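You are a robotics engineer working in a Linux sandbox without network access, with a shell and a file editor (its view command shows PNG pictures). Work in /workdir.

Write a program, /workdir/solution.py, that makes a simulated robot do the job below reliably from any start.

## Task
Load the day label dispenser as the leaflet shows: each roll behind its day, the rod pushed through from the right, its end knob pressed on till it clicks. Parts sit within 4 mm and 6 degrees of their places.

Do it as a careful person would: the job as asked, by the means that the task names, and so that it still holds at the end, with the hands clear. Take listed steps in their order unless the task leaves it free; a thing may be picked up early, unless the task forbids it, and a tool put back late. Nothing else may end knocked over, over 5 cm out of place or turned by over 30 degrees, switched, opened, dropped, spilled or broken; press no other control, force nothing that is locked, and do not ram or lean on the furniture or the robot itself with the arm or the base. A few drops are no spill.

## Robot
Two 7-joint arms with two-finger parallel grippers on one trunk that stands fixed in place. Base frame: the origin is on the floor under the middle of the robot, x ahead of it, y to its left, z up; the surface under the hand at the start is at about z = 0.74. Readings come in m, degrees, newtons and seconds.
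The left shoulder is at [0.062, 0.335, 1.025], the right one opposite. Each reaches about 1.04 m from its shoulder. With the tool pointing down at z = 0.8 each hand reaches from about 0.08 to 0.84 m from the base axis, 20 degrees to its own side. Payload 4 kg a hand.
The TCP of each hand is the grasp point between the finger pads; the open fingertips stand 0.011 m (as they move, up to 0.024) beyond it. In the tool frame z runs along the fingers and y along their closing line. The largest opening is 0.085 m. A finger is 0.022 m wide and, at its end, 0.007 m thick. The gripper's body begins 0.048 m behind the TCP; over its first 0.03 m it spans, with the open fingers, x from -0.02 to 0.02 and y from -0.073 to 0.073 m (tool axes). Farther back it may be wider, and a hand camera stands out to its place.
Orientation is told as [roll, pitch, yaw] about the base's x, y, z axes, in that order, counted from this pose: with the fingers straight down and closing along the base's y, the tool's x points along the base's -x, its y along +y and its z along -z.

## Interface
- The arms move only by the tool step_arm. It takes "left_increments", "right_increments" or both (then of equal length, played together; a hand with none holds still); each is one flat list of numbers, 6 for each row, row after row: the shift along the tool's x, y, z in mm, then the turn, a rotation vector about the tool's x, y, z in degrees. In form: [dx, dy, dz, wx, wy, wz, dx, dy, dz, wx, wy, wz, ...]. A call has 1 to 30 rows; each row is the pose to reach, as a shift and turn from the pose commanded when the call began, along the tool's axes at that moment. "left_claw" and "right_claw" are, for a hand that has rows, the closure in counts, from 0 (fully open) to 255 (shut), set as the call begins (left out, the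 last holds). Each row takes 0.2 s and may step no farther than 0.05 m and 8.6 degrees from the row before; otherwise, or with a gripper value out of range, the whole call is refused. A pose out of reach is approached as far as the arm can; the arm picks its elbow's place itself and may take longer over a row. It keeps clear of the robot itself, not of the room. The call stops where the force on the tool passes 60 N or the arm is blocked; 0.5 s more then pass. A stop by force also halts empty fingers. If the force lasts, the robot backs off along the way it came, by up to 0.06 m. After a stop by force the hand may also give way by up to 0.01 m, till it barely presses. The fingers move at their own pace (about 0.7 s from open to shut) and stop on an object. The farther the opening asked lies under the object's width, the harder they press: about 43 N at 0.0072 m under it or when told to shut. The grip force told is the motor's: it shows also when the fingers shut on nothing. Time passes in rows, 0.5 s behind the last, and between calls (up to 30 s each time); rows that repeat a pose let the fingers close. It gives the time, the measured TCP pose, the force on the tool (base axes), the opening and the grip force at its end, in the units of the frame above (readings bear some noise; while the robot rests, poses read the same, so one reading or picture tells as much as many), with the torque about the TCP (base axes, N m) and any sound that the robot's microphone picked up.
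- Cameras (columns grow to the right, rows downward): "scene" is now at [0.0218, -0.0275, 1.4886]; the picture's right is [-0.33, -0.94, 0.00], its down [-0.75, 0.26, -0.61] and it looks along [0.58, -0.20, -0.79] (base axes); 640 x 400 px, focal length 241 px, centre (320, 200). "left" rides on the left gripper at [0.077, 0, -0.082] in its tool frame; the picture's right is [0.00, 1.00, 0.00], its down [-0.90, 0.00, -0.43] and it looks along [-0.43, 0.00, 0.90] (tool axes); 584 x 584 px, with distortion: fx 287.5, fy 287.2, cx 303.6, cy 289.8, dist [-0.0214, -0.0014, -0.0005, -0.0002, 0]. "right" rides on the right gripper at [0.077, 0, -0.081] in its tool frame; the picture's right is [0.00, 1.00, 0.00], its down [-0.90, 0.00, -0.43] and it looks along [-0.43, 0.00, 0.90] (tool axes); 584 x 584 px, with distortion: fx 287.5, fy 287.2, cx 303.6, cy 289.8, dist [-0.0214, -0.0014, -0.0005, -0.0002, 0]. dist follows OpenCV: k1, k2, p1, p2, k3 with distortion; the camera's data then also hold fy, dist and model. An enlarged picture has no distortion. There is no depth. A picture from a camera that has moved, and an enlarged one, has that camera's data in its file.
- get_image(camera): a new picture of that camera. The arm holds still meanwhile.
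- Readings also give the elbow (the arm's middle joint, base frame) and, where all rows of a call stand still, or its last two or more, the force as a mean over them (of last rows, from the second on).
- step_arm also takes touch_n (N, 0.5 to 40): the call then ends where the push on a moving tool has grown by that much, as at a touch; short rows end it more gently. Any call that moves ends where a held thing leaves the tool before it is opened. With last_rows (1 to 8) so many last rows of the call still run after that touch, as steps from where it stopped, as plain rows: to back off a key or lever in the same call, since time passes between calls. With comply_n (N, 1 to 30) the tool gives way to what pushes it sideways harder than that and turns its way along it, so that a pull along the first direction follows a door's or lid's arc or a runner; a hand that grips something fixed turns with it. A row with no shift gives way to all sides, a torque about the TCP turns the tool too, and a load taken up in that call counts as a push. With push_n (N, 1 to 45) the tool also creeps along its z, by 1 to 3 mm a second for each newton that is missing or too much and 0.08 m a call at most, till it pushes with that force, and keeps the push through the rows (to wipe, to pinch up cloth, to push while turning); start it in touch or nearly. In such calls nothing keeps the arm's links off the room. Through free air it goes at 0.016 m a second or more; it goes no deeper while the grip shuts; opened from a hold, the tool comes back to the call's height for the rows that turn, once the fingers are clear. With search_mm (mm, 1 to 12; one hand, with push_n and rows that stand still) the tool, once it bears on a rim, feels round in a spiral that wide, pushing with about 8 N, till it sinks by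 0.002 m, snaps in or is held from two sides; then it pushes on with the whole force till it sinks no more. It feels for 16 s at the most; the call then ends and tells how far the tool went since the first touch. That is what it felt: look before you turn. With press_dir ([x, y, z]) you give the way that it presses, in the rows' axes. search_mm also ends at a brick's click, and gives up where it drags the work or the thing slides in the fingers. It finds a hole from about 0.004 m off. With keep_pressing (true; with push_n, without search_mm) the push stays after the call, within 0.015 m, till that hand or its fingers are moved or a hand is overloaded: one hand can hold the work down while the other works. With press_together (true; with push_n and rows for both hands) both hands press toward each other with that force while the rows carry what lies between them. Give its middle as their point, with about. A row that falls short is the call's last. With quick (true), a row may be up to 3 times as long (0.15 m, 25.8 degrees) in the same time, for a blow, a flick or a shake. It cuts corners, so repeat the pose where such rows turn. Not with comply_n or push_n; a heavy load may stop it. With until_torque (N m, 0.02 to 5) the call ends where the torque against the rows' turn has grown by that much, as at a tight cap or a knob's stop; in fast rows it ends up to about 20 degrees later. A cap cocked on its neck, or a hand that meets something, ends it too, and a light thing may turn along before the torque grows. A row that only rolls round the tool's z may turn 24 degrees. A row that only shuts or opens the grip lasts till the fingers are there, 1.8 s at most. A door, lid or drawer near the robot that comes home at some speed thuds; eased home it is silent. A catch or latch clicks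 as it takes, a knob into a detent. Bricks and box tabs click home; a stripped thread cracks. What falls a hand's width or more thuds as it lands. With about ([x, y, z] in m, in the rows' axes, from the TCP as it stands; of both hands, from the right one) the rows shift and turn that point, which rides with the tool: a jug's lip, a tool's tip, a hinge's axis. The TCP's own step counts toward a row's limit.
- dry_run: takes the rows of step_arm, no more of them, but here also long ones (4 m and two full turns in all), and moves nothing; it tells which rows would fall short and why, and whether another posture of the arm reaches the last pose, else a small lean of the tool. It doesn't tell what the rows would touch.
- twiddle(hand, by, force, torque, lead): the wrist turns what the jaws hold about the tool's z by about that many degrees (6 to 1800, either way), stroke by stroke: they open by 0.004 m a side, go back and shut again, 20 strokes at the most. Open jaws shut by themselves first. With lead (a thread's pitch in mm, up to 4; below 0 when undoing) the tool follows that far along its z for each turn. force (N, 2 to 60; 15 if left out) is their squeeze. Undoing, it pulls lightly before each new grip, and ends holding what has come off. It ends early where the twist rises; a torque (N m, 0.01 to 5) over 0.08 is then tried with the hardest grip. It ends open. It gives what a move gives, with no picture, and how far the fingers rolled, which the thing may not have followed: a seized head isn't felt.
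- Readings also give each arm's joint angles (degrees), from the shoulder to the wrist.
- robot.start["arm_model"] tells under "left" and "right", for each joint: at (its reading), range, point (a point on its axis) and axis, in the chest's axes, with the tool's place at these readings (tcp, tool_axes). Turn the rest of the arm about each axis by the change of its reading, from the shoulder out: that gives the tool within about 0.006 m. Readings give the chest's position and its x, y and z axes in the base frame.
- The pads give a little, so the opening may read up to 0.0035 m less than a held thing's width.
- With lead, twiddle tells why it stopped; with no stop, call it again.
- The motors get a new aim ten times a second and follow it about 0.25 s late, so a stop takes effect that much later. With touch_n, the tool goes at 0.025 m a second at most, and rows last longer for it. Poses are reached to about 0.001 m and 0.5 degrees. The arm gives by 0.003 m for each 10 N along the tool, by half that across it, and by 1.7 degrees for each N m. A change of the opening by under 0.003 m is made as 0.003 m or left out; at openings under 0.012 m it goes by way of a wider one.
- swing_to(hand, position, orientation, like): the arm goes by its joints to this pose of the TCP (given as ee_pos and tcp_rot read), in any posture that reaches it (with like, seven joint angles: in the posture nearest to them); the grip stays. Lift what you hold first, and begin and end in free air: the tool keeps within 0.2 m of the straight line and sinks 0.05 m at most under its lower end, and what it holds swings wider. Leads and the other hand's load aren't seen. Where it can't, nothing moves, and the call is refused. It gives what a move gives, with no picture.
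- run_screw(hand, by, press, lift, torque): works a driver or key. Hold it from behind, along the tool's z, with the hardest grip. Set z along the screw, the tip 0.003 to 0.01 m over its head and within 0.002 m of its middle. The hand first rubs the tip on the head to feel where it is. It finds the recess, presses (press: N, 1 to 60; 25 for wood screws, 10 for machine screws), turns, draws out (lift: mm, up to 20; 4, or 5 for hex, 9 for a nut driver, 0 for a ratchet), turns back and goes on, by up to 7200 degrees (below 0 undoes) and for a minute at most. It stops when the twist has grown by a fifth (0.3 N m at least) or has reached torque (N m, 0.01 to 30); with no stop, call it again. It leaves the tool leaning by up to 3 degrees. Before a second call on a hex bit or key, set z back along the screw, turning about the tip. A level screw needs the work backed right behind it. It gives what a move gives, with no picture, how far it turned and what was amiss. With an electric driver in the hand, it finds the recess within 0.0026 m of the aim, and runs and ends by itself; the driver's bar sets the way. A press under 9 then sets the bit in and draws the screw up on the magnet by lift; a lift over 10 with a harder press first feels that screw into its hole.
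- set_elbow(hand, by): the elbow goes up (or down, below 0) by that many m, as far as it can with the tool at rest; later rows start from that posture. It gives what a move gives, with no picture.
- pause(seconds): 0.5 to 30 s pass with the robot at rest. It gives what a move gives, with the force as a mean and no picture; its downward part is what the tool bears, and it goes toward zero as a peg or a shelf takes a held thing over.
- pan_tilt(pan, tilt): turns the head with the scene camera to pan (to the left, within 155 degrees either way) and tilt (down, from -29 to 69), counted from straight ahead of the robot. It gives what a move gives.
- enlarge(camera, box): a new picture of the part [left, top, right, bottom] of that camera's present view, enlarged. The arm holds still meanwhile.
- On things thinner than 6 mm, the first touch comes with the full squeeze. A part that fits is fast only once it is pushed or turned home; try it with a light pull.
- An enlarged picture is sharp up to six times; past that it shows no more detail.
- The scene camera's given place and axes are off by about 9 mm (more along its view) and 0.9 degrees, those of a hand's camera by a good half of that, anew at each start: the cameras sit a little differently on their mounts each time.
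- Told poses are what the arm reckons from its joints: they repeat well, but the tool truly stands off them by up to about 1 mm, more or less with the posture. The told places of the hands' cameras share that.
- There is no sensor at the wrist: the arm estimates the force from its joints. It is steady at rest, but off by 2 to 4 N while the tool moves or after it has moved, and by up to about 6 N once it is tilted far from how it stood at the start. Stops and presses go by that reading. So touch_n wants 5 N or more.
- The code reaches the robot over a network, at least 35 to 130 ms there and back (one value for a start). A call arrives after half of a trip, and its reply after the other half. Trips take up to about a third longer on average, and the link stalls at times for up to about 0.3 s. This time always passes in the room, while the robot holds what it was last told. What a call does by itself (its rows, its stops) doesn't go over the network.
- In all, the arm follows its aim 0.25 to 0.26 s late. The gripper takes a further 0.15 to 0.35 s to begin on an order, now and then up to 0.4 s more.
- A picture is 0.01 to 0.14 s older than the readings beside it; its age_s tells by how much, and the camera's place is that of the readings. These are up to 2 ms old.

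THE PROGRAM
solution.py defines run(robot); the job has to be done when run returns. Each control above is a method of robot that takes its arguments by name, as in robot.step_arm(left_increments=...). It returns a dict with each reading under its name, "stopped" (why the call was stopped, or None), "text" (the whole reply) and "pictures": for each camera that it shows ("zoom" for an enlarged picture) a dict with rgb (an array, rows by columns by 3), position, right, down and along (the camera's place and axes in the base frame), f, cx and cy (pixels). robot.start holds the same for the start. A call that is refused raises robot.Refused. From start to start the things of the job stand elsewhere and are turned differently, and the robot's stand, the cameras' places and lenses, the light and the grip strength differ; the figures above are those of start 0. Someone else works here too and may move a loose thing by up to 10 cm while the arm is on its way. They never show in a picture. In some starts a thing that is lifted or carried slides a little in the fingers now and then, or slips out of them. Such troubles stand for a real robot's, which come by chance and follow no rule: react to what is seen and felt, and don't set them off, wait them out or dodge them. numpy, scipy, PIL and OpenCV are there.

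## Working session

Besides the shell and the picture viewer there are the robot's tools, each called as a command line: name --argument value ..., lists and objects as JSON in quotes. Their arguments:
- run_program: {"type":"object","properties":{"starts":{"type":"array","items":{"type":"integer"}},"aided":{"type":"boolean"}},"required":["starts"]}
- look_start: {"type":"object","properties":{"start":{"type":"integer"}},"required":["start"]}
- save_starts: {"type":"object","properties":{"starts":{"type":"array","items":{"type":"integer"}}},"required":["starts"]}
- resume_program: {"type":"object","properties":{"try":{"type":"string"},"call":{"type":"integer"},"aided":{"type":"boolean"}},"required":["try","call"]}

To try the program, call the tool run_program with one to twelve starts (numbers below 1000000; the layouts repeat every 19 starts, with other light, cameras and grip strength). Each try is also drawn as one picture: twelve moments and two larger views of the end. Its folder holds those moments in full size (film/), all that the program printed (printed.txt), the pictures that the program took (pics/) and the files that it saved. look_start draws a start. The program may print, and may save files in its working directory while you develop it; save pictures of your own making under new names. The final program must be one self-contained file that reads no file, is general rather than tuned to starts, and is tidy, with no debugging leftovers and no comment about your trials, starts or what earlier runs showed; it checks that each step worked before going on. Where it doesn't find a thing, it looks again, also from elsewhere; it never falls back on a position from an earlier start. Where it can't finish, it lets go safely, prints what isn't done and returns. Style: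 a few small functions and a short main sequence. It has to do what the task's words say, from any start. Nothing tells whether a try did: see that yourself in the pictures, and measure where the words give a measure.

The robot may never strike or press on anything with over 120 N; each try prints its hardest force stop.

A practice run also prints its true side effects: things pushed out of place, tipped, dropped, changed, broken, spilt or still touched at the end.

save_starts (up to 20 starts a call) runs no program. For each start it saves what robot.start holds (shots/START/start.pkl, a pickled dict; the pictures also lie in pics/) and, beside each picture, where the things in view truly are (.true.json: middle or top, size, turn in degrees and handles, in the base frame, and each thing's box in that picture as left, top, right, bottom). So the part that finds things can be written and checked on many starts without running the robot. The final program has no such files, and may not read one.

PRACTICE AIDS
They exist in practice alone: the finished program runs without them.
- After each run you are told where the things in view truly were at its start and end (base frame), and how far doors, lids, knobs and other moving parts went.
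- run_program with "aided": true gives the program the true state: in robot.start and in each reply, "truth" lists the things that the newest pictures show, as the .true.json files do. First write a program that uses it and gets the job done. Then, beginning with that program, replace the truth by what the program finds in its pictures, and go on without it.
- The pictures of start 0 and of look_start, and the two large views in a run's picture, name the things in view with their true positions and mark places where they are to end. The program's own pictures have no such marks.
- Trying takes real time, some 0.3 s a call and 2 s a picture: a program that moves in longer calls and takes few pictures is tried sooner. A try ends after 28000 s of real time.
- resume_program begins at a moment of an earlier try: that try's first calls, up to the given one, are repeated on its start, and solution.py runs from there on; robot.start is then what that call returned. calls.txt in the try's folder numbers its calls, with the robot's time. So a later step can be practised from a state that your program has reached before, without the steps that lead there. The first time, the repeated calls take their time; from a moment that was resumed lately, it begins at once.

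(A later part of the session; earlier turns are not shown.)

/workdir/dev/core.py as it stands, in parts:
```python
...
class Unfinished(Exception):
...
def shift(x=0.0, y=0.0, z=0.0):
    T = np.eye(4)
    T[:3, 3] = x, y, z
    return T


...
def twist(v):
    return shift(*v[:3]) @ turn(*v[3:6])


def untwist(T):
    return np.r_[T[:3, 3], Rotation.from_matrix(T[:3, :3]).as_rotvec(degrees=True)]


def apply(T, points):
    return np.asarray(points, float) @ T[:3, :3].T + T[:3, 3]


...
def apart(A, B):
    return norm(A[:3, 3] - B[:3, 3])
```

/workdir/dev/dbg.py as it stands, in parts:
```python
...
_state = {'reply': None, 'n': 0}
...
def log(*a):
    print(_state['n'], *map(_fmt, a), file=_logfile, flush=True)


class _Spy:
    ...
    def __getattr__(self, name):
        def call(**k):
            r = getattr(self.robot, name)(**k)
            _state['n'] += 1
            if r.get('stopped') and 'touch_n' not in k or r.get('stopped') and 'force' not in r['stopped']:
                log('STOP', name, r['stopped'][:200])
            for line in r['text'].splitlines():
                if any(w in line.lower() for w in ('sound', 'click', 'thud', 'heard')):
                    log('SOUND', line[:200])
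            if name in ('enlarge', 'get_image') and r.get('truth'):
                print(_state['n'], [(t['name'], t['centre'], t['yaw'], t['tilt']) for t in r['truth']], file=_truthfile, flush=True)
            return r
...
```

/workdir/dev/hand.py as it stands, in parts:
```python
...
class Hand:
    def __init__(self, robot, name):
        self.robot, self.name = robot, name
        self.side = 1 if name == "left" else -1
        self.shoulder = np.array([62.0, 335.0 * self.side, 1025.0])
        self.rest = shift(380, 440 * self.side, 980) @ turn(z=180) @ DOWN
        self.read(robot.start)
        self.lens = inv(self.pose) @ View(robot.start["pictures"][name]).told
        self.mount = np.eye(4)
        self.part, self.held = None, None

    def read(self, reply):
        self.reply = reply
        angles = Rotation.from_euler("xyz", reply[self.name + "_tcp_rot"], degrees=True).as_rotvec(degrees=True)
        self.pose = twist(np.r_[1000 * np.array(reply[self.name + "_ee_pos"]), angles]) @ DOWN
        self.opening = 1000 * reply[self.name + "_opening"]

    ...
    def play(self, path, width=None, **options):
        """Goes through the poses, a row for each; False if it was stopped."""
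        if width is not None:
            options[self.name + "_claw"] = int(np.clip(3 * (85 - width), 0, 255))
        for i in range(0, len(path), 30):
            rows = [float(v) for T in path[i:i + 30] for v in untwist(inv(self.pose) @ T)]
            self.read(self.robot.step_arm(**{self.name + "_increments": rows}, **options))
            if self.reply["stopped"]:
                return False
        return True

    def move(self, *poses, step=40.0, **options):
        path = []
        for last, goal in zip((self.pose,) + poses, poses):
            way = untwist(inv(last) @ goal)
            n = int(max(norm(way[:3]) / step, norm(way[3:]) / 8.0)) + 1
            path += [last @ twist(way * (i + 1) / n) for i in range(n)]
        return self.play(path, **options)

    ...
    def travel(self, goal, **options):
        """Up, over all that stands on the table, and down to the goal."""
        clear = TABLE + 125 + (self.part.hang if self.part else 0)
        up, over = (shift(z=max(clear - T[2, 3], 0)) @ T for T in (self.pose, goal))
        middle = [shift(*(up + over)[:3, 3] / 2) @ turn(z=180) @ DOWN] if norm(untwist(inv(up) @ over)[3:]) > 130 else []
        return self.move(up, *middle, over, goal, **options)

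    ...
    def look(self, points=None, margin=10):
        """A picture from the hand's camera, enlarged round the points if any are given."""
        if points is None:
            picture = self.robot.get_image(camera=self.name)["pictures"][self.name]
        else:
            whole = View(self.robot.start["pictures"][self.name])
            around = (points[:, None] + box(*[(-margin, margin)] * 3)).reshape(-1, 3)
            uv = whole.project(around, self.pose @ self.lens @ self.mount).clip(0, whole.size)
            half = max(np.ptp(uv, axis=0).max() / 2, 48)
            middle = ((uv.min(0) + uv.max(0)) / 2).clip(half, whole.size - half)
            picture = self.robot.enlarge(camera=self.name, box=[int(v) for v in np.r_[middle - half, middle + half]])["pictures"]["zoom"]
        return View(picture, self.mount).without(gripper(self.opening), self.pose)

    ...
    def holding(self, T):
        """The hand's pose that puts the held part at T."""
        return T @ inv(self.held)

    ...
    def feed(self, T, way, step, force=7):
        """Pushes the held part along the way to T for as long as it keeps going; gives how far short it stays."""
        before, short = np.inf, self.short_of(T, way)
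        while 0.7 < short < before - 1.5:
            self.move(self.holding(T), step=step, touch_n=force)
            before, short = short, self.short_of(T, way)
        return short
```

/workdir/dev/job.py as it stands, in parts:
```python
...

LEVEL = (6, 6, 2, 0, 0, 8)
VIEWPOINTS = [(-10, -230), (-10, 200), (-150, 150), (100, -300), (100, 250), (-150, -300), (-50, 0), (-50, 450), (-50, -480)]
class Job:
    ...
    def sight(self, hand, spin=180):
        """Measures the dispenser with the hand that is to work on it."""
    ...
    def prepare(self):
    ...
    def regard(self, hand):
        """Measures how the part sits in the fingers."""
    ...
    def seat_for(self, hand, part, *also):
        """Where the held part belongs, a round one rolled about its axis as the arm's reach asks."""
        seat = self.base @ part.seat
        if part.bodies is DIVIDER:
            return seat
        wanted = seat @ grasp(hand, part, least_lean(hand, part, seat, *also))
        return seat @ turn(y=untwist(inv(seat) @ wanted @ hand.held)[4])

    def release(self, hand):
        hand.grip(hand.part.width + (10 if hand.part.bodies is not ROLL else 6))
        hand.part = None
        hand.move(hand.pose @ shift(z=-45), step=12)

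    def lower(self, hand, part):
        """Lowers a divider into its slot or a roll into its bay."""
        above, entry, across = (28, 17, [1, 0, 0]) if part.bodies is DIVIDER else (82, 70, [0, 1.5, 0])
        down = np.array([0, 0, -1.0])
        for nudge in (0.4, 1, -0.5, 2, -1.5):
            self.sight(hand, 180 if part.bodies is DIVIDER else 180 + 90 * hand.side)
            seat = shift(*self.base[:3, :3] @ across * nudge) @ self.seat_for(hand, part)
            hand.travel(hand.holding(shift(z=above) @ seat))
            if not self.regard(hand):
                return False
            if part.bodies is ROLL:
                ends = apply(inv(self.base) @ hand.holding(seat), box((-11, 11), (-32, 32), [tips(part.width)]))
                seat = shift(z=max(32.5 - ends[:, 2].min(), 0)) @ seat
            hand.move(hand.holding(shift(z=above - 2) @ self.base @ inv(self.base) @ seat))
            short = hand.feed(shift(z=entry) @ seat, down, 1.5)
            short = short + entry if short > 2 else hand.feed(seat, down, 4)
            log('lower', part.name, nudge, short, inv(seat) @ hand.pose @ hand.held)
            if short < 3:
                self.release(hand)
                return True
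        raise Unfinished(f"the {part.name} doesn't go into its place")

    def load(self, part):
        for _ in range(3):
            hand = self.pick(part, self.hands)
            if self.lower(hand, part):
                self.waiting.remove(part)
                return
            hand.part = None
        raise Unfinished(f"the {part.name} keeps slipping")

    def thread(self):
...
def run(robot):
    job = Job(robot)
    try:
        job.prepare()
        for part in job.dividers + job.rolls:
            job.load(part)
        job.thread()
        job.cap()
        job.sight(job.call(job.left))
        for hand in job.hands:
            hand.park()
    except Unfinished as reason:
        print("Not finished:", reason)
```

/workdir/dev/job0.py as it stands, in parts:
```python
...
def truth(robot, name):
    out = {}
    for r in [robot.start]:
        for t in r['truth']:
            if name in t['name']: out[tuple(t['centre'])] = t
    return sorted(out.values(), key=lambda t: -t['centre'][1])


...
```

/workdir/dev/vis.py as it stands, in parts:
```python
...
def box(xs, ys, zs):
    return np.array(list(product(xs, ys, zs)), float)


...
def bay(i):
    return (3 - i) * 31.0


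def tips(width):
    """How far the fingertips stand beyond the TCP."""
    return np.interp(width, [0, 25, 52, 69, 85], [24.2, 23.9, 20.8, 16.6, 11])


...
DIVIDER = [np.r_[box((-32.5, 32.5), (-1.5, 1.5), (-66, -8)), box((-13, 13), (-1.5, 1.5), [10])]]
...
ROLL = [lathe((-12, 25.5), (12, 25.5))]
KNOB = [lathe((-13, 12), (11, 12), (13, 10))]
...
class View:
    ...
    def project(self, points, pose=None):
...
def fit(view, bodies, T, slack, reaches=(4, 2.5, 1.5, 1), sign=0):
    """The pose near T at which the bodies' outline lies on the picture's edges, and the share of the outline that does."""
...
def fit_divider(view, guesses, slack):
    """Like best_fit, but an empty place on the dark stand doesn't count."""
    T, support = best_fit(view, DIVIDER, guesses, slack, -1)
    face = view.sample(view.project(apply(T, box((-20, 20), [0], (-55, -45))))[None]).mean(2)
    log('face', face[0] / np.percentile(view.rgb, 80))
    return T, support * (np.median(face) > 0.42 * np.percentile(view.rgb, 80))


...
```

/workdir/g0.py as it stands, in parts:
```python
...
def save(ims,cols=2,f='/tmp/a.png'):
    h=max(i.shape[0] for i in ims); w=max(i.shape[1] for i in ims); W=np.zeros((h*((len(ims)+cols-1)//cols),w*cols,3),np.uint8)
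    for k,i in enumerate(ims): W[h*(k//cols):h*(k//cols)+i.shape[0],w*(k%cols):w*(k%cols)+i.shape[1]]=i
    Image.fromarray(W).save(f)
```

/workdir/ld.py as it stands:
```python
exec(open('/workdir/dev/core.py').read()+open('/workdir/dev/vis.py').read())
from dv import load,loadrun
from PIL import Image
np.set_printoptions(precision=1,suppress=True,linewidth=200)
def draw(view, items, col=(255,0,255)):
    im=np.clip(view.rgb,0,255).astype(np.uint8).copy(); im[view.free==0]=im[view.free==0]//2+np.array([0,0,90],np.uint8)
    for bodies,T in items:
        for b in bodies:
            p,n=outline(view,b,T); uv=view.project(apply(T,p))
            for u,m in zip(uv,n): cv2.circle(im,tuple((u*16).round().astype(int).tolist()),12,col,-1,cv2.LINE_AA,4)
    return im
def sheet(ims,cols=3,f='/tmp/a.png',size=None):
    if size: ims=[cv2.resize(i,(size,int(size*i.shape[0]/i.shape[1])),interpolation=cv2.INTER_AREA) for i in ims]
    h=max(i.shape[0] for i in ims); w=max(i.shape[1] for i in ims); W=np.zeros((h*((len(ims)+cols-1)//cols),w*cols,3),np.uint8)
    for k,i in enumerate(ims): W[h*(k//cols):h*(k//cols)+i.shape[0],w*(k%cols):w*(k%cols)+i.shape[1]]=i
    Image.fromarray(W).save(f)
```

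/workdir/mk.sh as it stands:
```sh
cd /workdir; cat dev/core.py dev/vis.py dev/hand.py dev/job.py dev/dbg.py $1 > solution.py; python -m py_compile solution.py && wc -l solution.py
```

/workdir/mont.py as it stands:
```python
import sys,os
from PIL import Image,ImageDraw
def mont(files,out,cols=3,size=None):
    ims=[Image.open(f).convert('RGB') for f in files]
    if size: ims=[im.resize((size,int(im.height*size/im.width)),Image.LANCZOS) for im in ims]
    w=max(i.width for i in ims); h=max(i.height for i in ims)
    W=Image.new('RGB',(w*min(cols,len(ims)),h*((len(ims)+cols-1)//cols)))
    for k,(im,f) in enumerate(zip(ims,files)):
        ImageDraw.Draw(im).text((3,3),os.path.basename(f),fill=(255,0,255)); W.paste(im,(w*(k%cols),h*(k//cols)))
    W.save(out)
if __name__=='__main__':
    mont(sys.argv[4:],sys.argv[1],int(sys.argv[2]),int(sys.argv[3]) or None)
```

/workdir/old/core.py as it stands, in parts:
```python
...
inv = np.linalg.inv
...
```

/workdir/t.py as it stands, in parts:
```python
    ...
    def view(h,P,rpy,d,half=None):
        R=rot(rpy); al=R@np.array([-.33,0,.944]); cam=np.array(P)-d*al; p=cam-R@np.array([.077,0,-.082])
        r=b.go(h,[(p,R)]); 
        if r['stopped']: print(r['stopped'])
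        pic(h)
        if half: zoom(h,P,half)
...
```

```bash
cd /workdir && python - <<'E'
s=open('dev/vis.py').read()
s=s.replace("    log('face', face[0] / np.percentile(view.rgb, 80))\n","")
s=s.replace("(np.median(face) > 0.42 * np.percentile(view.rgb, 80))","(face.mean() > 0.38 * np.percentile(view.rgb, 80))")
open('dev/vis.py','w').write(s)

s=open('dev/hand.py').read()
s=s.replace("""        self.read(robot.start)
        self.lens = inv(self.pose) @ View(robot.start["pictures"][name]).told
""","""        self.read(robot.pause(seconds=0.5))
        self.whole = View(robot.get_image(camera=name)["pictures"][name])
        self.lens = inv(self.pose) @ self.whole.told
""")
s=s.replace("""        self.pose = twist(np.r_[1000""","""        self.aim = self.pose = twist(np.r_[1000""")
s=s.replace("""            rows = [float(v) for T in path[i:i + 30] for v in untwist(inv(self.pose) @ T)]
            self.read(self.robot.step_arm(**{self.name + "_increments": rows}, **options))
            if self.reply["stopped"]:
                return False
""","""            rows = [float(v) for T in path[i:i + 30] for v in untwist(inv(self.aim) @ T)]
            self.read(self.robot.step_arm(**{self.name + "_increments": rows}, **options))
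            if self.reply["stopped"]:
                return False
            goal = path[i:i + 30][-1]
            if apart(goal, self.pose) < 2.5:
                self.aim = goal @ twist(0.3 * untwist(inv(goal) @ self.pose))
""")
s=s.replace("zip((self.pose,) + poses, poses)","zip((self.aim,) + poses, poses)")
s=s.replace("""            whole = View(self.robot.start["pictures"][self.name])
""","").replace("uv = whole.project","uv = self.whole.project").replace("clip(0, whole.size)","clip(0, self.whole.size)").replace("half, whole.size","half, self.whole.size")
open('dev/hand.py','w').write(s)

s=open('dev/job.py').read()
old=s[s.index("    def lower(self"):s.index("    def load(self")]
new='''    def lower(self, hand, part):
        """Lowers a divider into its slot or a roll into its bay."""
        above, entry = (25, 15) if part.bodies is DIVIDER else (82, 68)
        down = np.array([0, 0, -1.0])
        for _ in range(3):
            self.sight(hand, 180 if part.bodies is DIVIDER else 180 + 90 * hand.side)
            seat = self.seat_for(hand, part)
            hand.travel(hand.holding(shift(z=above + 3) @ seat))
            if not self.regard(hand):
                return False
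            if part.bodies is ROLL:
                ends = apply(inv(self.base) @ hand.holding(seat), box((-11, 11), (-32, 32), [tips(part.width)]))
                seat = shift(z=max(32.5 - ends[:, 2].min(), 0)) @ seat
            for hop in HOPS:
                aim = shift(*self.base[:3, :2] @ hop) @ seat
                hand.move(hand.holding(shift(z=above) @ aim))
                short = hand.feed(shift(z=entry) @ aim, down, 2)
                log('hop', hop, short, inv(self.base @ part.seat) @ hand.pose @ hand.held)
                if short < 2:
                    short = hand.feed(aim, down, 4)
                    log('lower', part.name, short, inv(self.base @ part.seat) @ hand.pose @ hand.held)
                    if short < 3:
                        self.release(hand)
                        return True
        raise Unfinished(f"the {part.name} doesn't go into its place")

'''
s=s.replace(old,new)
s=s.replace("LEVEL = (","HOPS = sorted(product((0, -1.3, 1.3), repeat=2), key=norm) + [(0, -2.6), (2.6, 0), (0, 2.6), (-2.6, 0)]\nLEVEL = (")
open('dev/job.py','w').write(s)

s=open('dev/dbg.py').read()
s=s.replace("if r.get('stopped') and 'touch_n' not in k or r.get('stopped') and 'force' not in r['stopped']:","if r.get('stopped') and ('touch_n' not in k or 'touch' not in r['stopped'] and 'force' not in r['stopped']):")
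s+='''

def _keep(job):
    import pickle
    parts = job.dividers + job.rolls + [job.rod, job.knob]
    state = dict(base=job.base, mounts=[h.mount for h in job.hands], held=[h.held for h in job.hands],
                 part=[parts.index(h.part) if h.part else None for h in job.hands], poses=[p.pose for p in parts],
                 waiting=[parts.index(p) for p in job.waiting])
    pickle.dump(state, open(f"state{_state['n']:03d}.pkl", 'wb'))
    log('KEPT', len(job.waiting))


def _restore(robot, path):
    import pickle
    state = pickle.load(open(path, 'rb'))
    job = Job(robot)
    parts = job.dividers + job.rolls + [job.rod, job.knob]
    job.base, job.waiting = state['base'], [parts[i] for i in state['waiting']]
    for h, m, held, i in zip(job.hands, state['mounts'], state['held'], state['part']):
        h.mount, h.held, h.part = m, held, None if i is None else parts[i]
    for p, T in zip(parts, state['poses']):
        p.pose = T
    return job
'''
open('dev/dbg.py','w').write(s)
s=open('dev/job.py').read()
s=s.replace("""        job.prepare()
        for part in job.dividers + job.rolls:
            job.load(part)
        job.thread()
""","""        job.prepare()
        _keep(job)
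        for part in job.dividers + job.rolls:
            job.load(part)
            _keep(job)
        job.thread()
        _keep(job)
""")
open('dev/job.py','w').write(s)
E
sh mk.sh
```

```text
807 solution.py
```

run_program --starts '[0]' --aided true

```text
start 0: the program ran to its end; ended at 558 s after 362 calls; force stops 0; side effects: none; picture: runs/016_start0/film.png
truly, at the start (base frame, m): label dispenser middle [0.562, -0.042, 0.768], turned -94.0 degrees; roll divider middle [0.457, -0.3, 0.786], turned -86.0 degrees; roll divider middle [0.46, -0.342, 0.786], turned -86.0 degrees; roll divider middle [0.463, -0.384, 0.786], turned -86.0 degrees; roll divider middle [0.466, -0.426, 0.786], turned -86.0 degrees; roll divider middle [0.469, -0.468, 0.786], turned -86.0 degrees; roll divider middle [0.472, -0.51, 0.786], turned -86.0 degrees; monday label roll middle [0.412, 0.025, 0.773], turned -88.0 degrees; tuesday label roll middle [0.393, -0.142, 0.773], turned -88.0 degrees; wednesday label roll middle [0.432, 0.192, 0.773], turned -88.0 degrees; thursday label roll middle [0.399, -0.086, 0.773], turned -88.0 degrees; friday label roll middle [0.425, 0.136, 0.773], turned -88.0 degrees; saturday label roll middle [0.406, -0.031, 0.773], turned -88.0 degrees; sunday label roll middle [0.419, 0.08, 0.773], turned -88.0 degrees; dispenser rod middle [0.719, -0.187, 0.767], turned -172.0 degrees; end knob middle [0.676, 0.178, 0.76], turned -26.0 degrees
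truly, at the end (base frame, m): label dispenser middle [0.561, -0.048, 0.768], turned -94.0 degrees; roll divider middle [0.576, 0.028, 0.788], turned -94.0 degrees; roll divider middle [0.574, -0.003, 0.788], turned -94.0 degrees; roll divider middle [0.572, -0.034, 0.788], turned -94.0 degrees; roll divider middle [0.57, -0.064, 0.788], turned -94.0 degrees; roll divider middle [0.568, -0.095, 0.788], turned -94.0 degrees; roll divider middle [0.565, -0.126, 0.788], turned -94.0 degrees; monday label roll middle [0.576, 0.044, 0.776], turned 176.0 degrees; tuesday label roll middle [0.575, 0.014, 0.776], turned -4.0 degrees; wednesday label roll middle [0.573, -0.018, 0.776], turned -3.0 degrees; thursday label roll middle [0.569, -0.047, 0.775], turned 171.0 degrees; friday label roll middle [0.566, -0.08, 0.776], turned -3.0 degrees; saturday label roll middle [0.566, -0.11, 0.775], turned 171.0 degrees; sunday label roll middle [0.562, -0.142, 0.776], turned -4.0 degrees; dispenser rod middle [0.57, -0.055, 0.777], turned 176.0 degrees; end knob middle [0.578, 0.082, 0.76], turned -6.0 degrees
```

```bash
cd /workdir && cat runs/016_start0/log.txt | tail -n +14 | grep -v "sight\|KEPT" | cut -c1-260; ls runs/016_start0
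```

```text
31 mount right [-1.6 2.4 6.8 -0.12 0.32 0.06 -1.25 -0.65 -0.75 -0.29] 0.39
34 dividers [[[481.5 -529.4 814.2 0.00 0.00 4.1] 0.19] [[471.8 -508.5 815.1 0.00 0.00 3.0] 0.63] [[468.6 -469.2 812.9 0.00 0.00 4.7] 0.80] [[465.2 -426.5 813.0 0.00 0.00 4.3] 0.85] [[461.9 -383.9 813.3 0.00 0.00 4.3] 0.82] [[459.1 -343.3 813.1 0.00 0.00 4.4] 0
36 hover divider right 1.00 [455.5 -300.2 812.8 0.00 0.00 4.3] [0.04 0.66 -0.19 0.00 0.00 0.09]
39 grip 2.7 [0.23 0.50 0.05 -0.10 0.10 -0.07]
44 held divider 1.00 2.7 [0.40 -0.91 0.00 -0.08 -0.00 -0.00]
46 hop [0 0] 0.14 [0.39 -0.41 15.1 0.02 0.20 -0.07]
47 lower divider 0.24 [0.50 -0.50 0.24 0.02 0.20 -0.07]
51 hover divider right 1.00 [458.5 -342.1 813.0 0.00 0.00 4.3] [-0.49 1.27 -0.09 0.00 0.00 -0.07]
54 grip 2.7 [0.14 -0.08 -0.54 0.10 -0.10 -0.09]
59 held divider 1.00 2.7 [0.30 0.40 0.00 0.17 0.00 0.00]
61 hop [0 0] -0.47 [0.31 -0.02 14.5 -0.03 -0.10 -0.38]
62 lower divider -0.07 [-0.20 -0.16 -0.07 -0.03 -0.00 0.12]
66 hover divider right 1.00 [461.5 -383.7 813.2 0.00 0.00 4.3] [-0.36 0.25 -0.11 0.00 0.00 0.08]
69 grip 2.7 [0.14 -0.50 -0.58 0.00 0.20 -0.06]
74 held divider 0.97 2.7 [0.50 0.47 -0.00 0.06 -0.00 0.00]
76 hop [0 0] -0.82 [0.33 -0.27 14.2 -0.04 0.20 -0.18]
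77 lower divider 0.18 [0.44 -0.36 0.18 -0.04 0.20 -0.08]
81 hover divider right 1.00 [464.8 -425.0 812.9 0.00 0.00 4.6] [-0.23 1.6 -0.05 0.00 0.00 0.21]
84 grip 2.7 [0.94 0.47 0.82 0.10 0.10 -0.04]
89 held divider 0.87 2.7 [-0.40 -0.76 -0.00 0.20 0.00 0.00]
91 hop [0 0] -0.56 [-0.21 -0.01 14.4 0.00 -0.00 0.05]
92 lower divider -0.36 [-0.31 -0.02 -0.36 0.00 -0.00 0.05]
96 hover divider right 1.00 [467.8 -466.9 813.0 0.00 0.00 4.5] [-0.62 2.4 0.10 0.00 0.00 -0.12]
99 grip 2.7 [-0.02 0.23 0.02 0.10 -0.00 -0.07]
104 held divider 0.95 2.7 [0.40 -0.04 0.00 0.18 0.00 -0.00]
106 hop [0 0] -0.56 [0.08 -0.42 14.4 0.08 -0.10 -0.20]
107 lower divider 0.04 [0.57 -0.28 0.04 0.08 -0.10 -0.20]
111 hover divider right 1.00 [471.2 -508.7 813.5 0.00 0.00 4.6] [-0.56 -0.17 -1.6 0.00 0.00 1.6]
114 grip 2.7 [0.71 -0.42 -0.70 -0.00 -0.10 -0.03]
119 held divider 0.98 2.7 [-0.10 0.49 -0.00 0.02 -0.00 0.00]
121 hop [0 0] -0.48 [-0.36 0.16 14.5 -0.18 -0.10 0.16]
122 lower divider 0.12 [-0.19 0.26 0.12 -0.28 -0.00 0.16]
128 spot Monday 0.51 [409.4 16.5 772.1 0.00 0.00 -81.0]
129 spot Monday 0.43 [401.2 15.3 773.3 0.00 0.00 -26.3]
130 spot Monday 0.51 [407.9 3.2 771.7 0.00 0.00 126.8]
131 spot Monday 0.40 [401.1 26.4 772.1 0.00 0.00 -26.5]
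132 spot Tuesday 0.39 [390.4 -156.7 772.6 0.00 0.00 74.7]
133 spot Tuesday 0.33 [379.2 -160.3 773.2 0.00 0.00 58.0]
134 spot Tuesday 0.26 [386.5 -172.0 774.4 -0.00 -0.00 -116.1]
135 spot Tuesday 0.51 [390.8 -143.2 770.9 -0.00 -0.00 -93.0]
136 spot Wednesday 1.00 [428.4 191.2 769.0 0.00 0.00 -6.1]
137 spot Thursday 0.52 [398.7 -98.6 773.8 0.00 0.00 21.0]
138 spot Thursday 0.59 [420.2 -22.0 772.6 -0.00 -0.00 -94.4]
139 spot Thursday 0.69 [408.0 -102.8 775.6 0.00 0.00 69.9]
140 spot Friday 0.87 [424.9 135.0 772.7 0.00 0.00 -6.1]
141 spot Saturday 0.51 [401.6 -42.1 773.3 0.00 0.00 20.4]
142 spot Saturday 0.65 [412.2 -40.6 772.7 0.00 0.00 -26.6]
143 spot Sunday 0.38 [469.4 -268.5 776.6 0.00 0.00 -26.7]
144 spot Sunday 0.58 [472.6 -283.0 774.7 0.00 0.00 0.74]
145 spot Sunday 0.52 [459.7 -276.3 776.4 0.00 0.00 -13.4]
146 spot Sunday 0.36 [465.2 -250.7 772.4 0.00 0.00 -10.2]
150 spot Monday 0.48 [410.0 36.2 771.5 0.00 0.00 57.8]
151 spot Monday 0.43 [399.8 34.7 773.8 0.00 0.00 47.5]
152 spot Monday 0.33 [398.4 27.7 772.3 0.00 0.00 103.4]
153 spot Tuesday 0.44 [390.3 -136.5 771.7 0.00 0.00 -21.2]
154 spot Tuesday 0.34 [374.4 -132.5 774.1 0.00 0.00 -13.4]
155 spot Tuesday 0.46 [388.1 -151.4 769.6 0.00 0.00 114.6]
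156 spot Tuesday 0.48 [392.1 -124.2 775.1 0.00 0.00 -72.4]
157 spot Sunday 0.24 [733.9 -304.5 772.4 0.00 0.00 -18.0]
158 spot Sunday 0.65 [420.6 82.0 769.8 0.00 0.00 -24.7]
162 spot Monday 0.59 [406.8 15.5 769.8 0.00 0.00 -85.3]
163 spot Monday 0.40 [401.8 13.7 773.2 0.00 0.00 -45.6]
164 spot Monday 0.42 [409.1 4.7 775.2 0.00 0.00 -47.6]
165 spot Monday 0.40 [402.4 23.9 771.7 0.00 0.00 2.1]
166 spot Tuesday 0.38 [390.3 -157.6 772.0 0.00 0.00 76.7]
167 spot Tuesday 0.26 [376.9 -157.2 774.4 0.00 0.00 46.8]
168 spot Tuesday 0.81 [395.1 -143.2 773.0 0.00 0.00 173.9]
171 spot Monday 0.53 [411.3 18.2 770.3 0.00 0.00 -31.8]
172 spot Monday 0.35 [398.6 25.1 774.1 0.00 0.00 -5.6]
173 spot Monday 0.49 [407.7 34.2 774.9 -0.00 -0.00 -93.1]
174 spot Monday 0.66 [423.5 23.9 771.2 0.00 0.00 3.5]
176 hover Monday left 0.63 [418.0 23.1 771.1 0.00 0.00 8.7] [-5.5 -0.44 -0.07 0.00 0.00 5.2]
179 spot Monday 0.97 [412.6 25.0 773.2 0.00 0.00 -6.1]
181 hover Monday left 0.93 [412.5 25.4 773.6 0.00 0.00 -5.8] [-0.20 0.30 0.43 0.00 0.00 0.29]
184 grip 50.7 [0.22 -0.10 -0.04 0.10 -0.10 -0.09]
189 held Monday 1.00 50.7 [0.08 0.60 1.14 -1.16 0.00 0.30]
192 hop [0 0] 0.50 [0.16 0.05 72.8 0.14 -0.00 0.06]
193 lower Monday -0.30 [-0.28 0.34 4.0 0.24 0.10 0.07]
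198 hover Tuesday right 0.98 [391.6 -142.8 773.3 0.00 0.00 -6.4] [-3.6 0.03 0.23 0.00 0.00 -0.34]
201 grip 50.7 [0.33 0.43 -0.31 -0.10 -0.10 0.19]
206 held Tuesday 1.00 50.7 [-1.24 -0.09 1.24 0.67 0.00 0.06]
208 hop [0 0] -0.02 [-0.35 0.47 72.0 0.07 -0.20 -0.13]
209 lower Tuesday -0.02 [-0.03 0.49 4.0 0.07 -0.30 -0.13]
214 hover Wednesday left 0.88 [432.1 192.2 772.9 0.00 0.00 -6.0] [3.6 1.35 3.9 0.00 0.00 0.01]
217 grip 51.3 [-0.42 -0.24 -0.17 0.00 -0.10 0.05]
222 held Wednesday 1.00 51.3 [-0.05 1.5 2.1 -2.0 0.00 -0.06]
224 hop [0 0] -0.34 [-0.12 -0.23 73.0 0.08 0.20 0.14]
225 lower Wednesday -0.04 [0.75 0.23 5.3 0.08 0.20 0.14]
230 hover Thursday right 0.43 [402.8 -96.5 775.1 0.00 0.00 72.8] [4.1 7.1 -0.47 0.00 0.00 3.0]
233 spot Thursday 0.53 [404.6 -91.2 772.9 0.00 0.00 -18.1]
234 spot Thursday 0.79 [391.5 -85.9 770.7 0.00 0.00 -6.5]
236 hover Thursday right 0.92 [397.8 -86.9 773.6 0.00 0.00 -6.7] [6.4 -0.27 2.9 0.00 0.00 -0.21]
239 grip 51.3 [0.48 -0.05 -0.18 -0.20 0.10 0.16]
244 held Thursday 1.00 51.3 [-0.49 -0.31 1.07 1.07 0.00 0.16]
246 hop [0 0] -0.03 [0.02 0.29 72.1 0.27 -0.30 0.21]
247 lower Thursday 0.07 [-0.00 0.17 4.2 0.17 -0.20 -0.19]
252 hover Friday left 0.95 [425.8 136.9 773.7 0.00 0.00 -6.1] [0.64 2.1 0.99 0.00 0.00 0.06]
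255 grip 51.3 [-0.16 -0.17 -0.26 0.00 0.00 -0.08]
260 held Friday 1.00 51.3 [-0.16 0.96 2.3 -1.6 -0.00 -0.01]
262 hop [0 0] -0.53 [-0.41 -0.34 72.8 0.20 -0.10 -0.26]
263 lower Friday -0.84 [-0.59 -0.02 4.5 -0.10 0.10 0.05]
268 hover Saturday right 0.52 [409.9 -31.5 772.0 0.00 0.00 -22.1] [-6.1 7.1 -0.74 0.00 0.00 4.4]
271 spot Saturday 0.93 [405.1 -31.2 771.4 0.00 0.00 -6.4]
273 hover Saturday right 0.95 [404.9 -31.2 773.7 0.00 0.00 -6.4] [-0.27 -0.06 2.3 0.00 0.00 0.05]
276 grip 50.7 [0.46 -0.30 0.08 -0.10 -0.20 -0.16]
281 held Saturday 1.00 50.7 [-0.45 -0.98 0.47 1.41 0.00 0.21]
283 hop [0 0] 0.47 [-0.20 0.09 72.3 0.11 -0.30 0.04]
284 lower Saturday -0.03 [-0.45 0.38 3.8 0.11 -0.20 0.04]
288 hover Sunday right 0.78 [419.2 82.2 769.6 0.00 0.00 -10.5] [-1.35 -0.38 -0.26 0.00 0.00 14.2]
291 grip 50.7 [0.29 -0.24 0.19 -0.10 -0.10 0.05]
296 held Sunday 1.00 50.7 [-0.42 -4.1 4.7 2.3 -0.00 0.17]
298 hop [0 0] 0.03 [-0.03 0.17 76.5 -0.13 0.01 0.11]
300 lower Sunday 41.3 [0.09 1.09 49.8 -0.13 0.11 0.11]
302 hop [0 -1.30] -0.29 [-0.48 -1.9 76.2 0.17 -0.49 0.13]
303 lower Sunday -0.69 [-0.17 -1.49 7.8 0.17 -0.40 -0.37]
310 spot rod 0.88 [735.1 -305.1 763.9 0.00 0.00 8.0]
312 hover rod right 0.93 [734.1 -304.5 765.6 0.00 0.00 8.0] [-0.97 0.68 1.7 0.00 0.00 -0.01]
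315 grip 22.8 [-0.33 -0.55 0.18 -0.03 -0.03 0.17]
318 held rod 0.79 22.8 [0.00 0.00 0.00 0.08 -0.00 0.10]
319 bush 0.97 [-1.7 -0.00 0.77 0.00 0.00 0.00]
322 rod entry -0.08
324 rod -0.27 [0.43 0.27 -0.45 -0.05 0.27 0.15]
327 spot knob 0.91 [676.6 178.9 756.2 0.00 0.00 -25.6]
329 hover knob left 1.00 [676.3 177.1 759.4 0.00 0.00 -25.5] [0.53 -1.8 3.2 0.00 0.00 0.12]
332 grip 24.9 [-0.25 0.34 -0.79 -0.15 -0.00 0.10]
337 held knob 1.00 24.9 [0.40 2.3 1.30 2.0 0.00 0.02]
339 press 12 13.6 [-1.30 3.9 0.50] [1.6 -1.6 -3.0] 0.71 [] [stopped text clock chest position chest axes head pan, tilt truth pictures]
340 press 9 13.5 [-1.6 7.8 1.10] [1.6 -2.0 -3.2] 0.71 [] [stopped text clock chest position chest axes head pan, tilt truth pictures]
341 press 6 12.3 [-1.40 15.1 1.30] [1.40 -2.4 -3.0] 0.62 [] [stopped text clock chest position chest axes head pan, tilt truth pictures]
342 press 4 9.5 [0.60 21.1 2.4] [0.10 -6.9 -2.1] 3.3 [] [stopped text clock chest position chest axes head pan, tilt truth pictures]
343 press 2 5.1 [1.9 24.8 3.1] [-0.80 -12.0 -1.30] 7.2 [] [stopped text clock chest position chest axes head pan, tilt truth pictures]
344 press 0 2.9 [3.8 28.3 4.1] [-1.40 -12.8 -1.20] 8.6 [] [stopped text clock chest position chest axes head pan, tilt truth pictures]
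345 press -2 0.47 [4.2 29.5 5.0] [-1.6 -15.1 -0.60] 10.7 [] [stopped text clock chest position chest axes head pan, tilt truth pictures]
346 press -4 -2.9 [4.7 31.3 5.3] [-2.2 -17.3 -2.0] 12.0 [] [stopped text clock chest position chest axes head pan, tilt truth pictures]
347 press -6 -3.6 [4.7 32.9 4.7] [-2.2 -17.2 -1.6] 12.0 [] [stopped text clock chest position chest axes head pan, tilt truth pictures]
348 press -8 -6.5 [5.2 33.9 3.8] [-2.1 -17.6 -2.0] 12.5 [] [stopped text clock chest position chest axes head pan, tilt truth pictures]
349 press -10 -7.9 [4.6 34.6 6.5] [-2.1 -18.2 -1.40] 12.5 [] [stopped text clock chest position chest axes head pan, tilt truth pictures]
350 held knob 0.89 24.9 [-0.02 5.2 -0.53 2.2 0.00 0.31]
359 seek D 0.97 [571.1 -48.9 740.2 -0.11 -1.16 -4.0]
calls.txt
film
film.png
log.txt
pics
printed.txt
solution.py
state031.pkl
state049.pkl
state064.pkl
state079.pkl
state094.pkl
state109.pkl
state124.pkl
state195.pkl
state211.pkl
state227.pkl
state249.pkl
state265.pkl
state286.pkl
state305.pkl
state324.pkl
truth.txt
```

View /workdir/runs/016_start0/film.png

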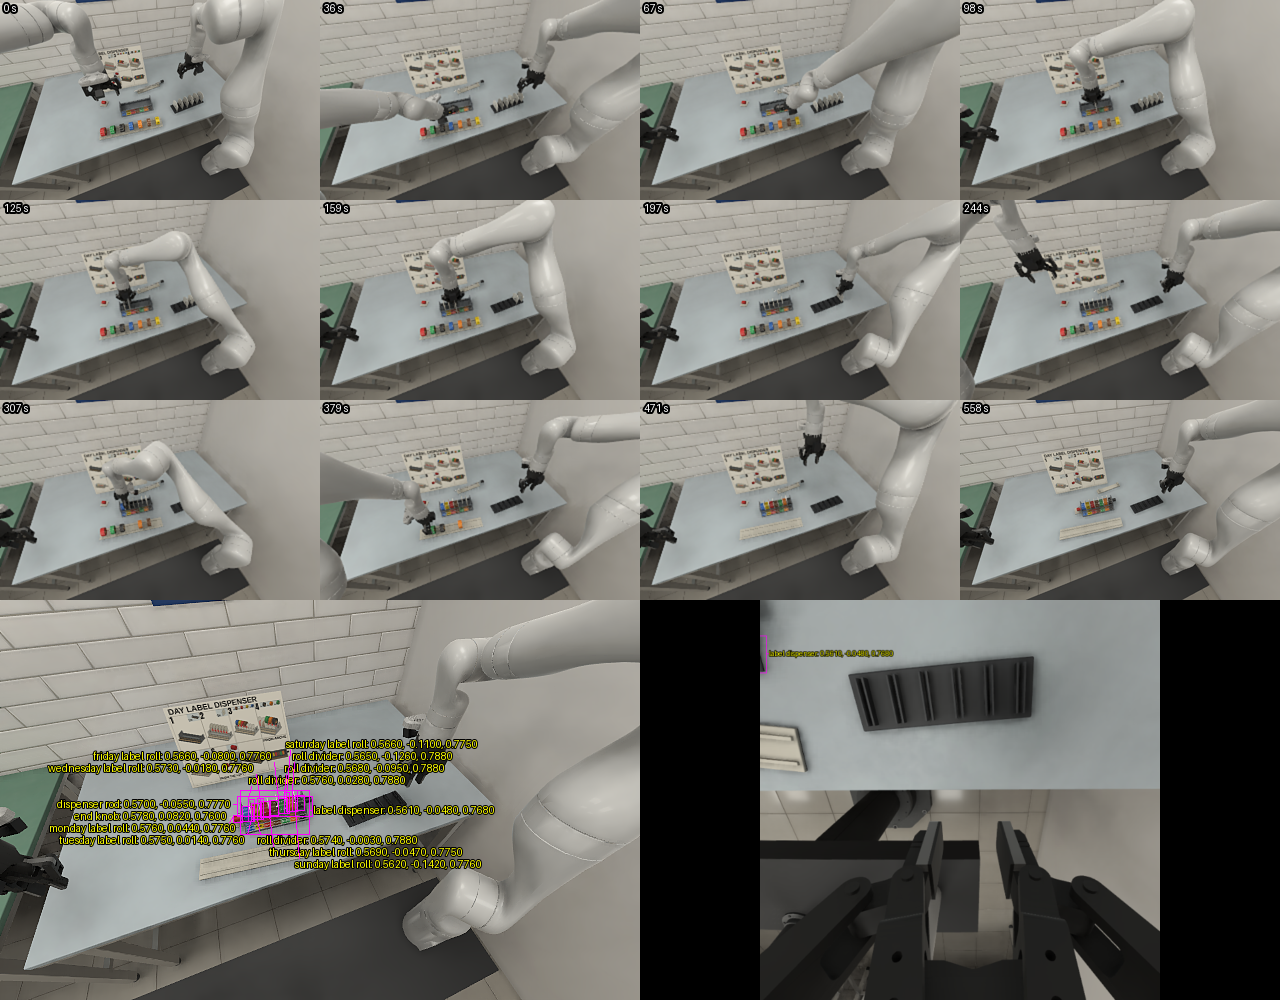

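```bash
cd /workdir && ls runs/016_start0/pics | grep png | tail -16 | tr '\n' ' '; python mont.py /tmp/a.png 3 420 $(ls runs/016_start0/pics/*.png | tail -12 | head -9); python - <<'E'
import ast
for l in open('/workdir/runs/016_start0/truth.txt'):
    n,r=l.split(' ',1); r=ast.literal_eval(r)
    if int(n)>316: print(n,[(t[0][-5:],tuple(t[1]),t[2],t[3]) for t in r if t[0] in('end knob','dispenser rod','label dispenser')])
E
```

```text
346_zoom.png 349_right.png 350_zoom.png 352_zoom.png 358_zoom.png 359_zoom.png 361_zoom.png 367_left.png 368_zoom.png 370_zoom.png 376_zoom.png 378_zoom.png 392_zoom.png 399_zoom.png 401_left.png 403_zoom.png 318 [('enser', (0.562, -0.042, 0.768), -94.0, 0), ('r rod', (0.552, -0.305, 0.772), 122.0, 93), (' knob', (0.676, 0.178, 0.76), -26.0, 90)]
319 [('enser', (0.562, -0.042, 0.768), -94.0, 0), ('r rod', (0.552, -0.305, 0.772), 122.0, 93), (' knob', (0.676, 0.178, 0.76), -26.0, 90)]
321 [('enser', (0.562, -0.042, 0.768), -94.0, 0), ('r rod', (0.552, -0.295, 0.779), 174.0, 90), (' knob', (0.676, 0.178, 0.76), -26.0, 90)]
326 [('enser', (0.562, -0.042, 0.768), -94.0, 0), ('r rod', (0.571, -0.049, 0.778), 166.0, 90), (' knob', (0.676, 0.178, 0.76), -26.0, 90)]
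327 [('enser', (0.562, -0.042, 0.768), -94.0, 0), ('r rod', (0.571, -0.049, 0.778), 166.0, 90), (' knob', (0.676, 0.178, 0.76), -26.0, 90)]
329 [('enser', (0.562, -0.042, 0.768), -94.0, 0), ('r rod', (0.571, -0.05, 0.778), 165.0, 90), (' knob', (0.676, 0.178, 0.76), -26.0, 90)]
335 [('enser', (0.562, -0.042, 0.768), -94.0, 0), ('r rod', (0.571, -0.05, 0.778), 164.0, 90), (' knob', (0.516, -0.085, 0.869), -88.0, 64)]
337 [('enser', (0.562, -0.042, 0.768), -94.0, 0), ('r rod', (0.571, -0.049, 0.778), 164.0, 90), (' knob', (0.582, 0.108, 0.778), -8.0, 90)]
350 [('enser', (0.562, -0.055, 0.768), -94.0, 0), ('r rod', (0.571, -0.061, 0.778), 172.0, 90), (' knob', (0.58, 0.082, 0.778), -13.0, 86)]
357 [('enser', (0.561, -0.048, 0.768), -94.0, 0), ('r rod', (0.57, -0.055, 0.777), 176.0, 90), (' knob', (0.578, 0.082, 0.76), -6.0, 90)]
359 [('enser', (0.561, -0.048, 0.768), -94.0, 0), ('r rod', (0.57, -0.055, 0.777), 176.0, 90), (' knob', (0.578, 0.082, 0.76), -6.0, 90)]
361 [('enser', (0.561, -0.048, 0.768), -94.0, 0), ('r rod', (0.57, -0.055, 0.777), 176.0, 90), (' knob', (0.578, 0.082, 0.76), -6.0, 90)]
```

View /tmp/a.png

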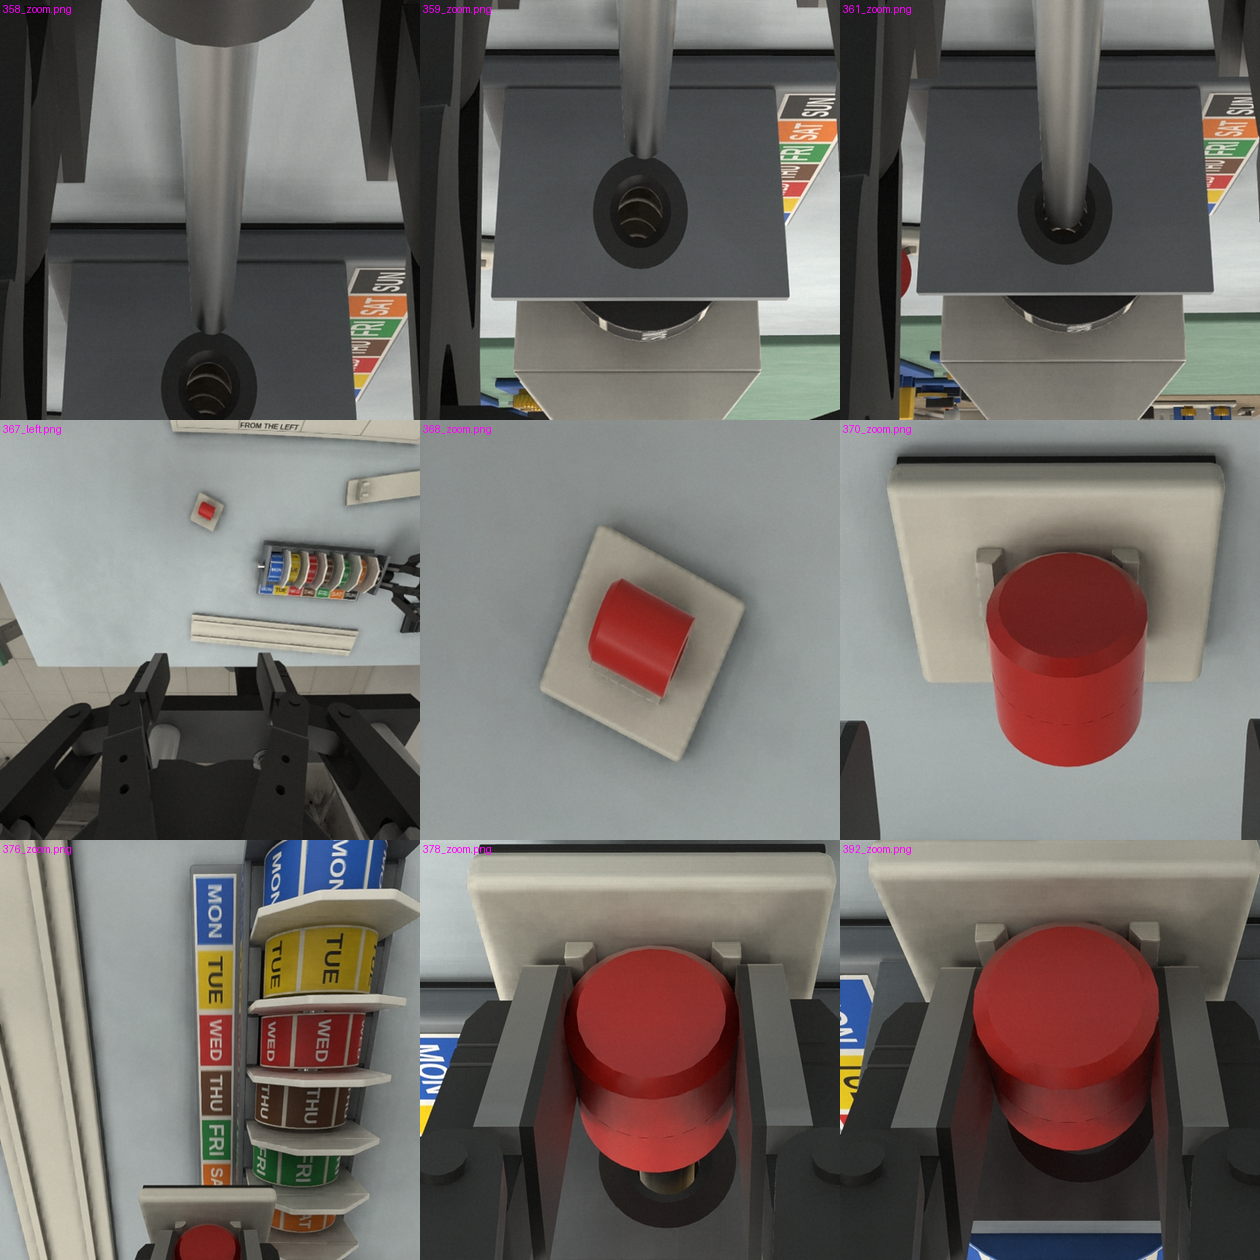

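```bash
cd /workdir && cat > t6.py <<'E'
exec(open('ld.py').read())
import pickle
st=pickle.load(open('runs/016_start0/state324.pkl','rb'))
K=twist([676.3,177.1,759.4,0,0,-25.5])
ims=[]
for n in ('368','370'):
    v=View(load(f'runs/016_start0/pics/{n}_zoom'),st['mounts'][0])
    T,q=fit(v,KNOB,K,(3,3,3,0,0,3)); print(untwist(T),q)
    im=cv2.resize(np.clip(v.rgb,0,255).astype(np.uint8),None,fx=2,fy=2,interpolation=cv2.INTER_CUBIC)
    def L(a,b,c):
        uv=(v.project(apply(T,[a,b]))+.5)*2-.5; cv2.line(im,tuple(uv[0].round().astype(int).tolist()),tuple(uv[1].round().astype(int).tolist()),c,1,cv2.LINE_AA)
    for z,c in ((-12,(0,255,0)),(-4,(255,0,255))):
      for s in (1,-1):
        P=[[s*9.5,10,z],[s*13,10,z],[s*13,-10,z],[s*9.5,-10,z]]
        for i in range(4): L(P[i],P[(i+1)%4],c)
    P=[[25,25,-12],[25,-25,-12],[-25,-25,-12],[-25,25,-12]]
    for i in range(4): L(P[i],P[(i+1)%4],(0,0,255))
    ims.append(im[280:900,280:900])
Image.fromarray(np.hstack(ims)).save('/tmp/a.png')
E
python t6.py
```

```text
[676.7 179.  754.7   0.    0.  -25.6] 0.9102564102564102
[676.7 177.9 760.    0.    0.  -25.6] 0.9880952380952381
```

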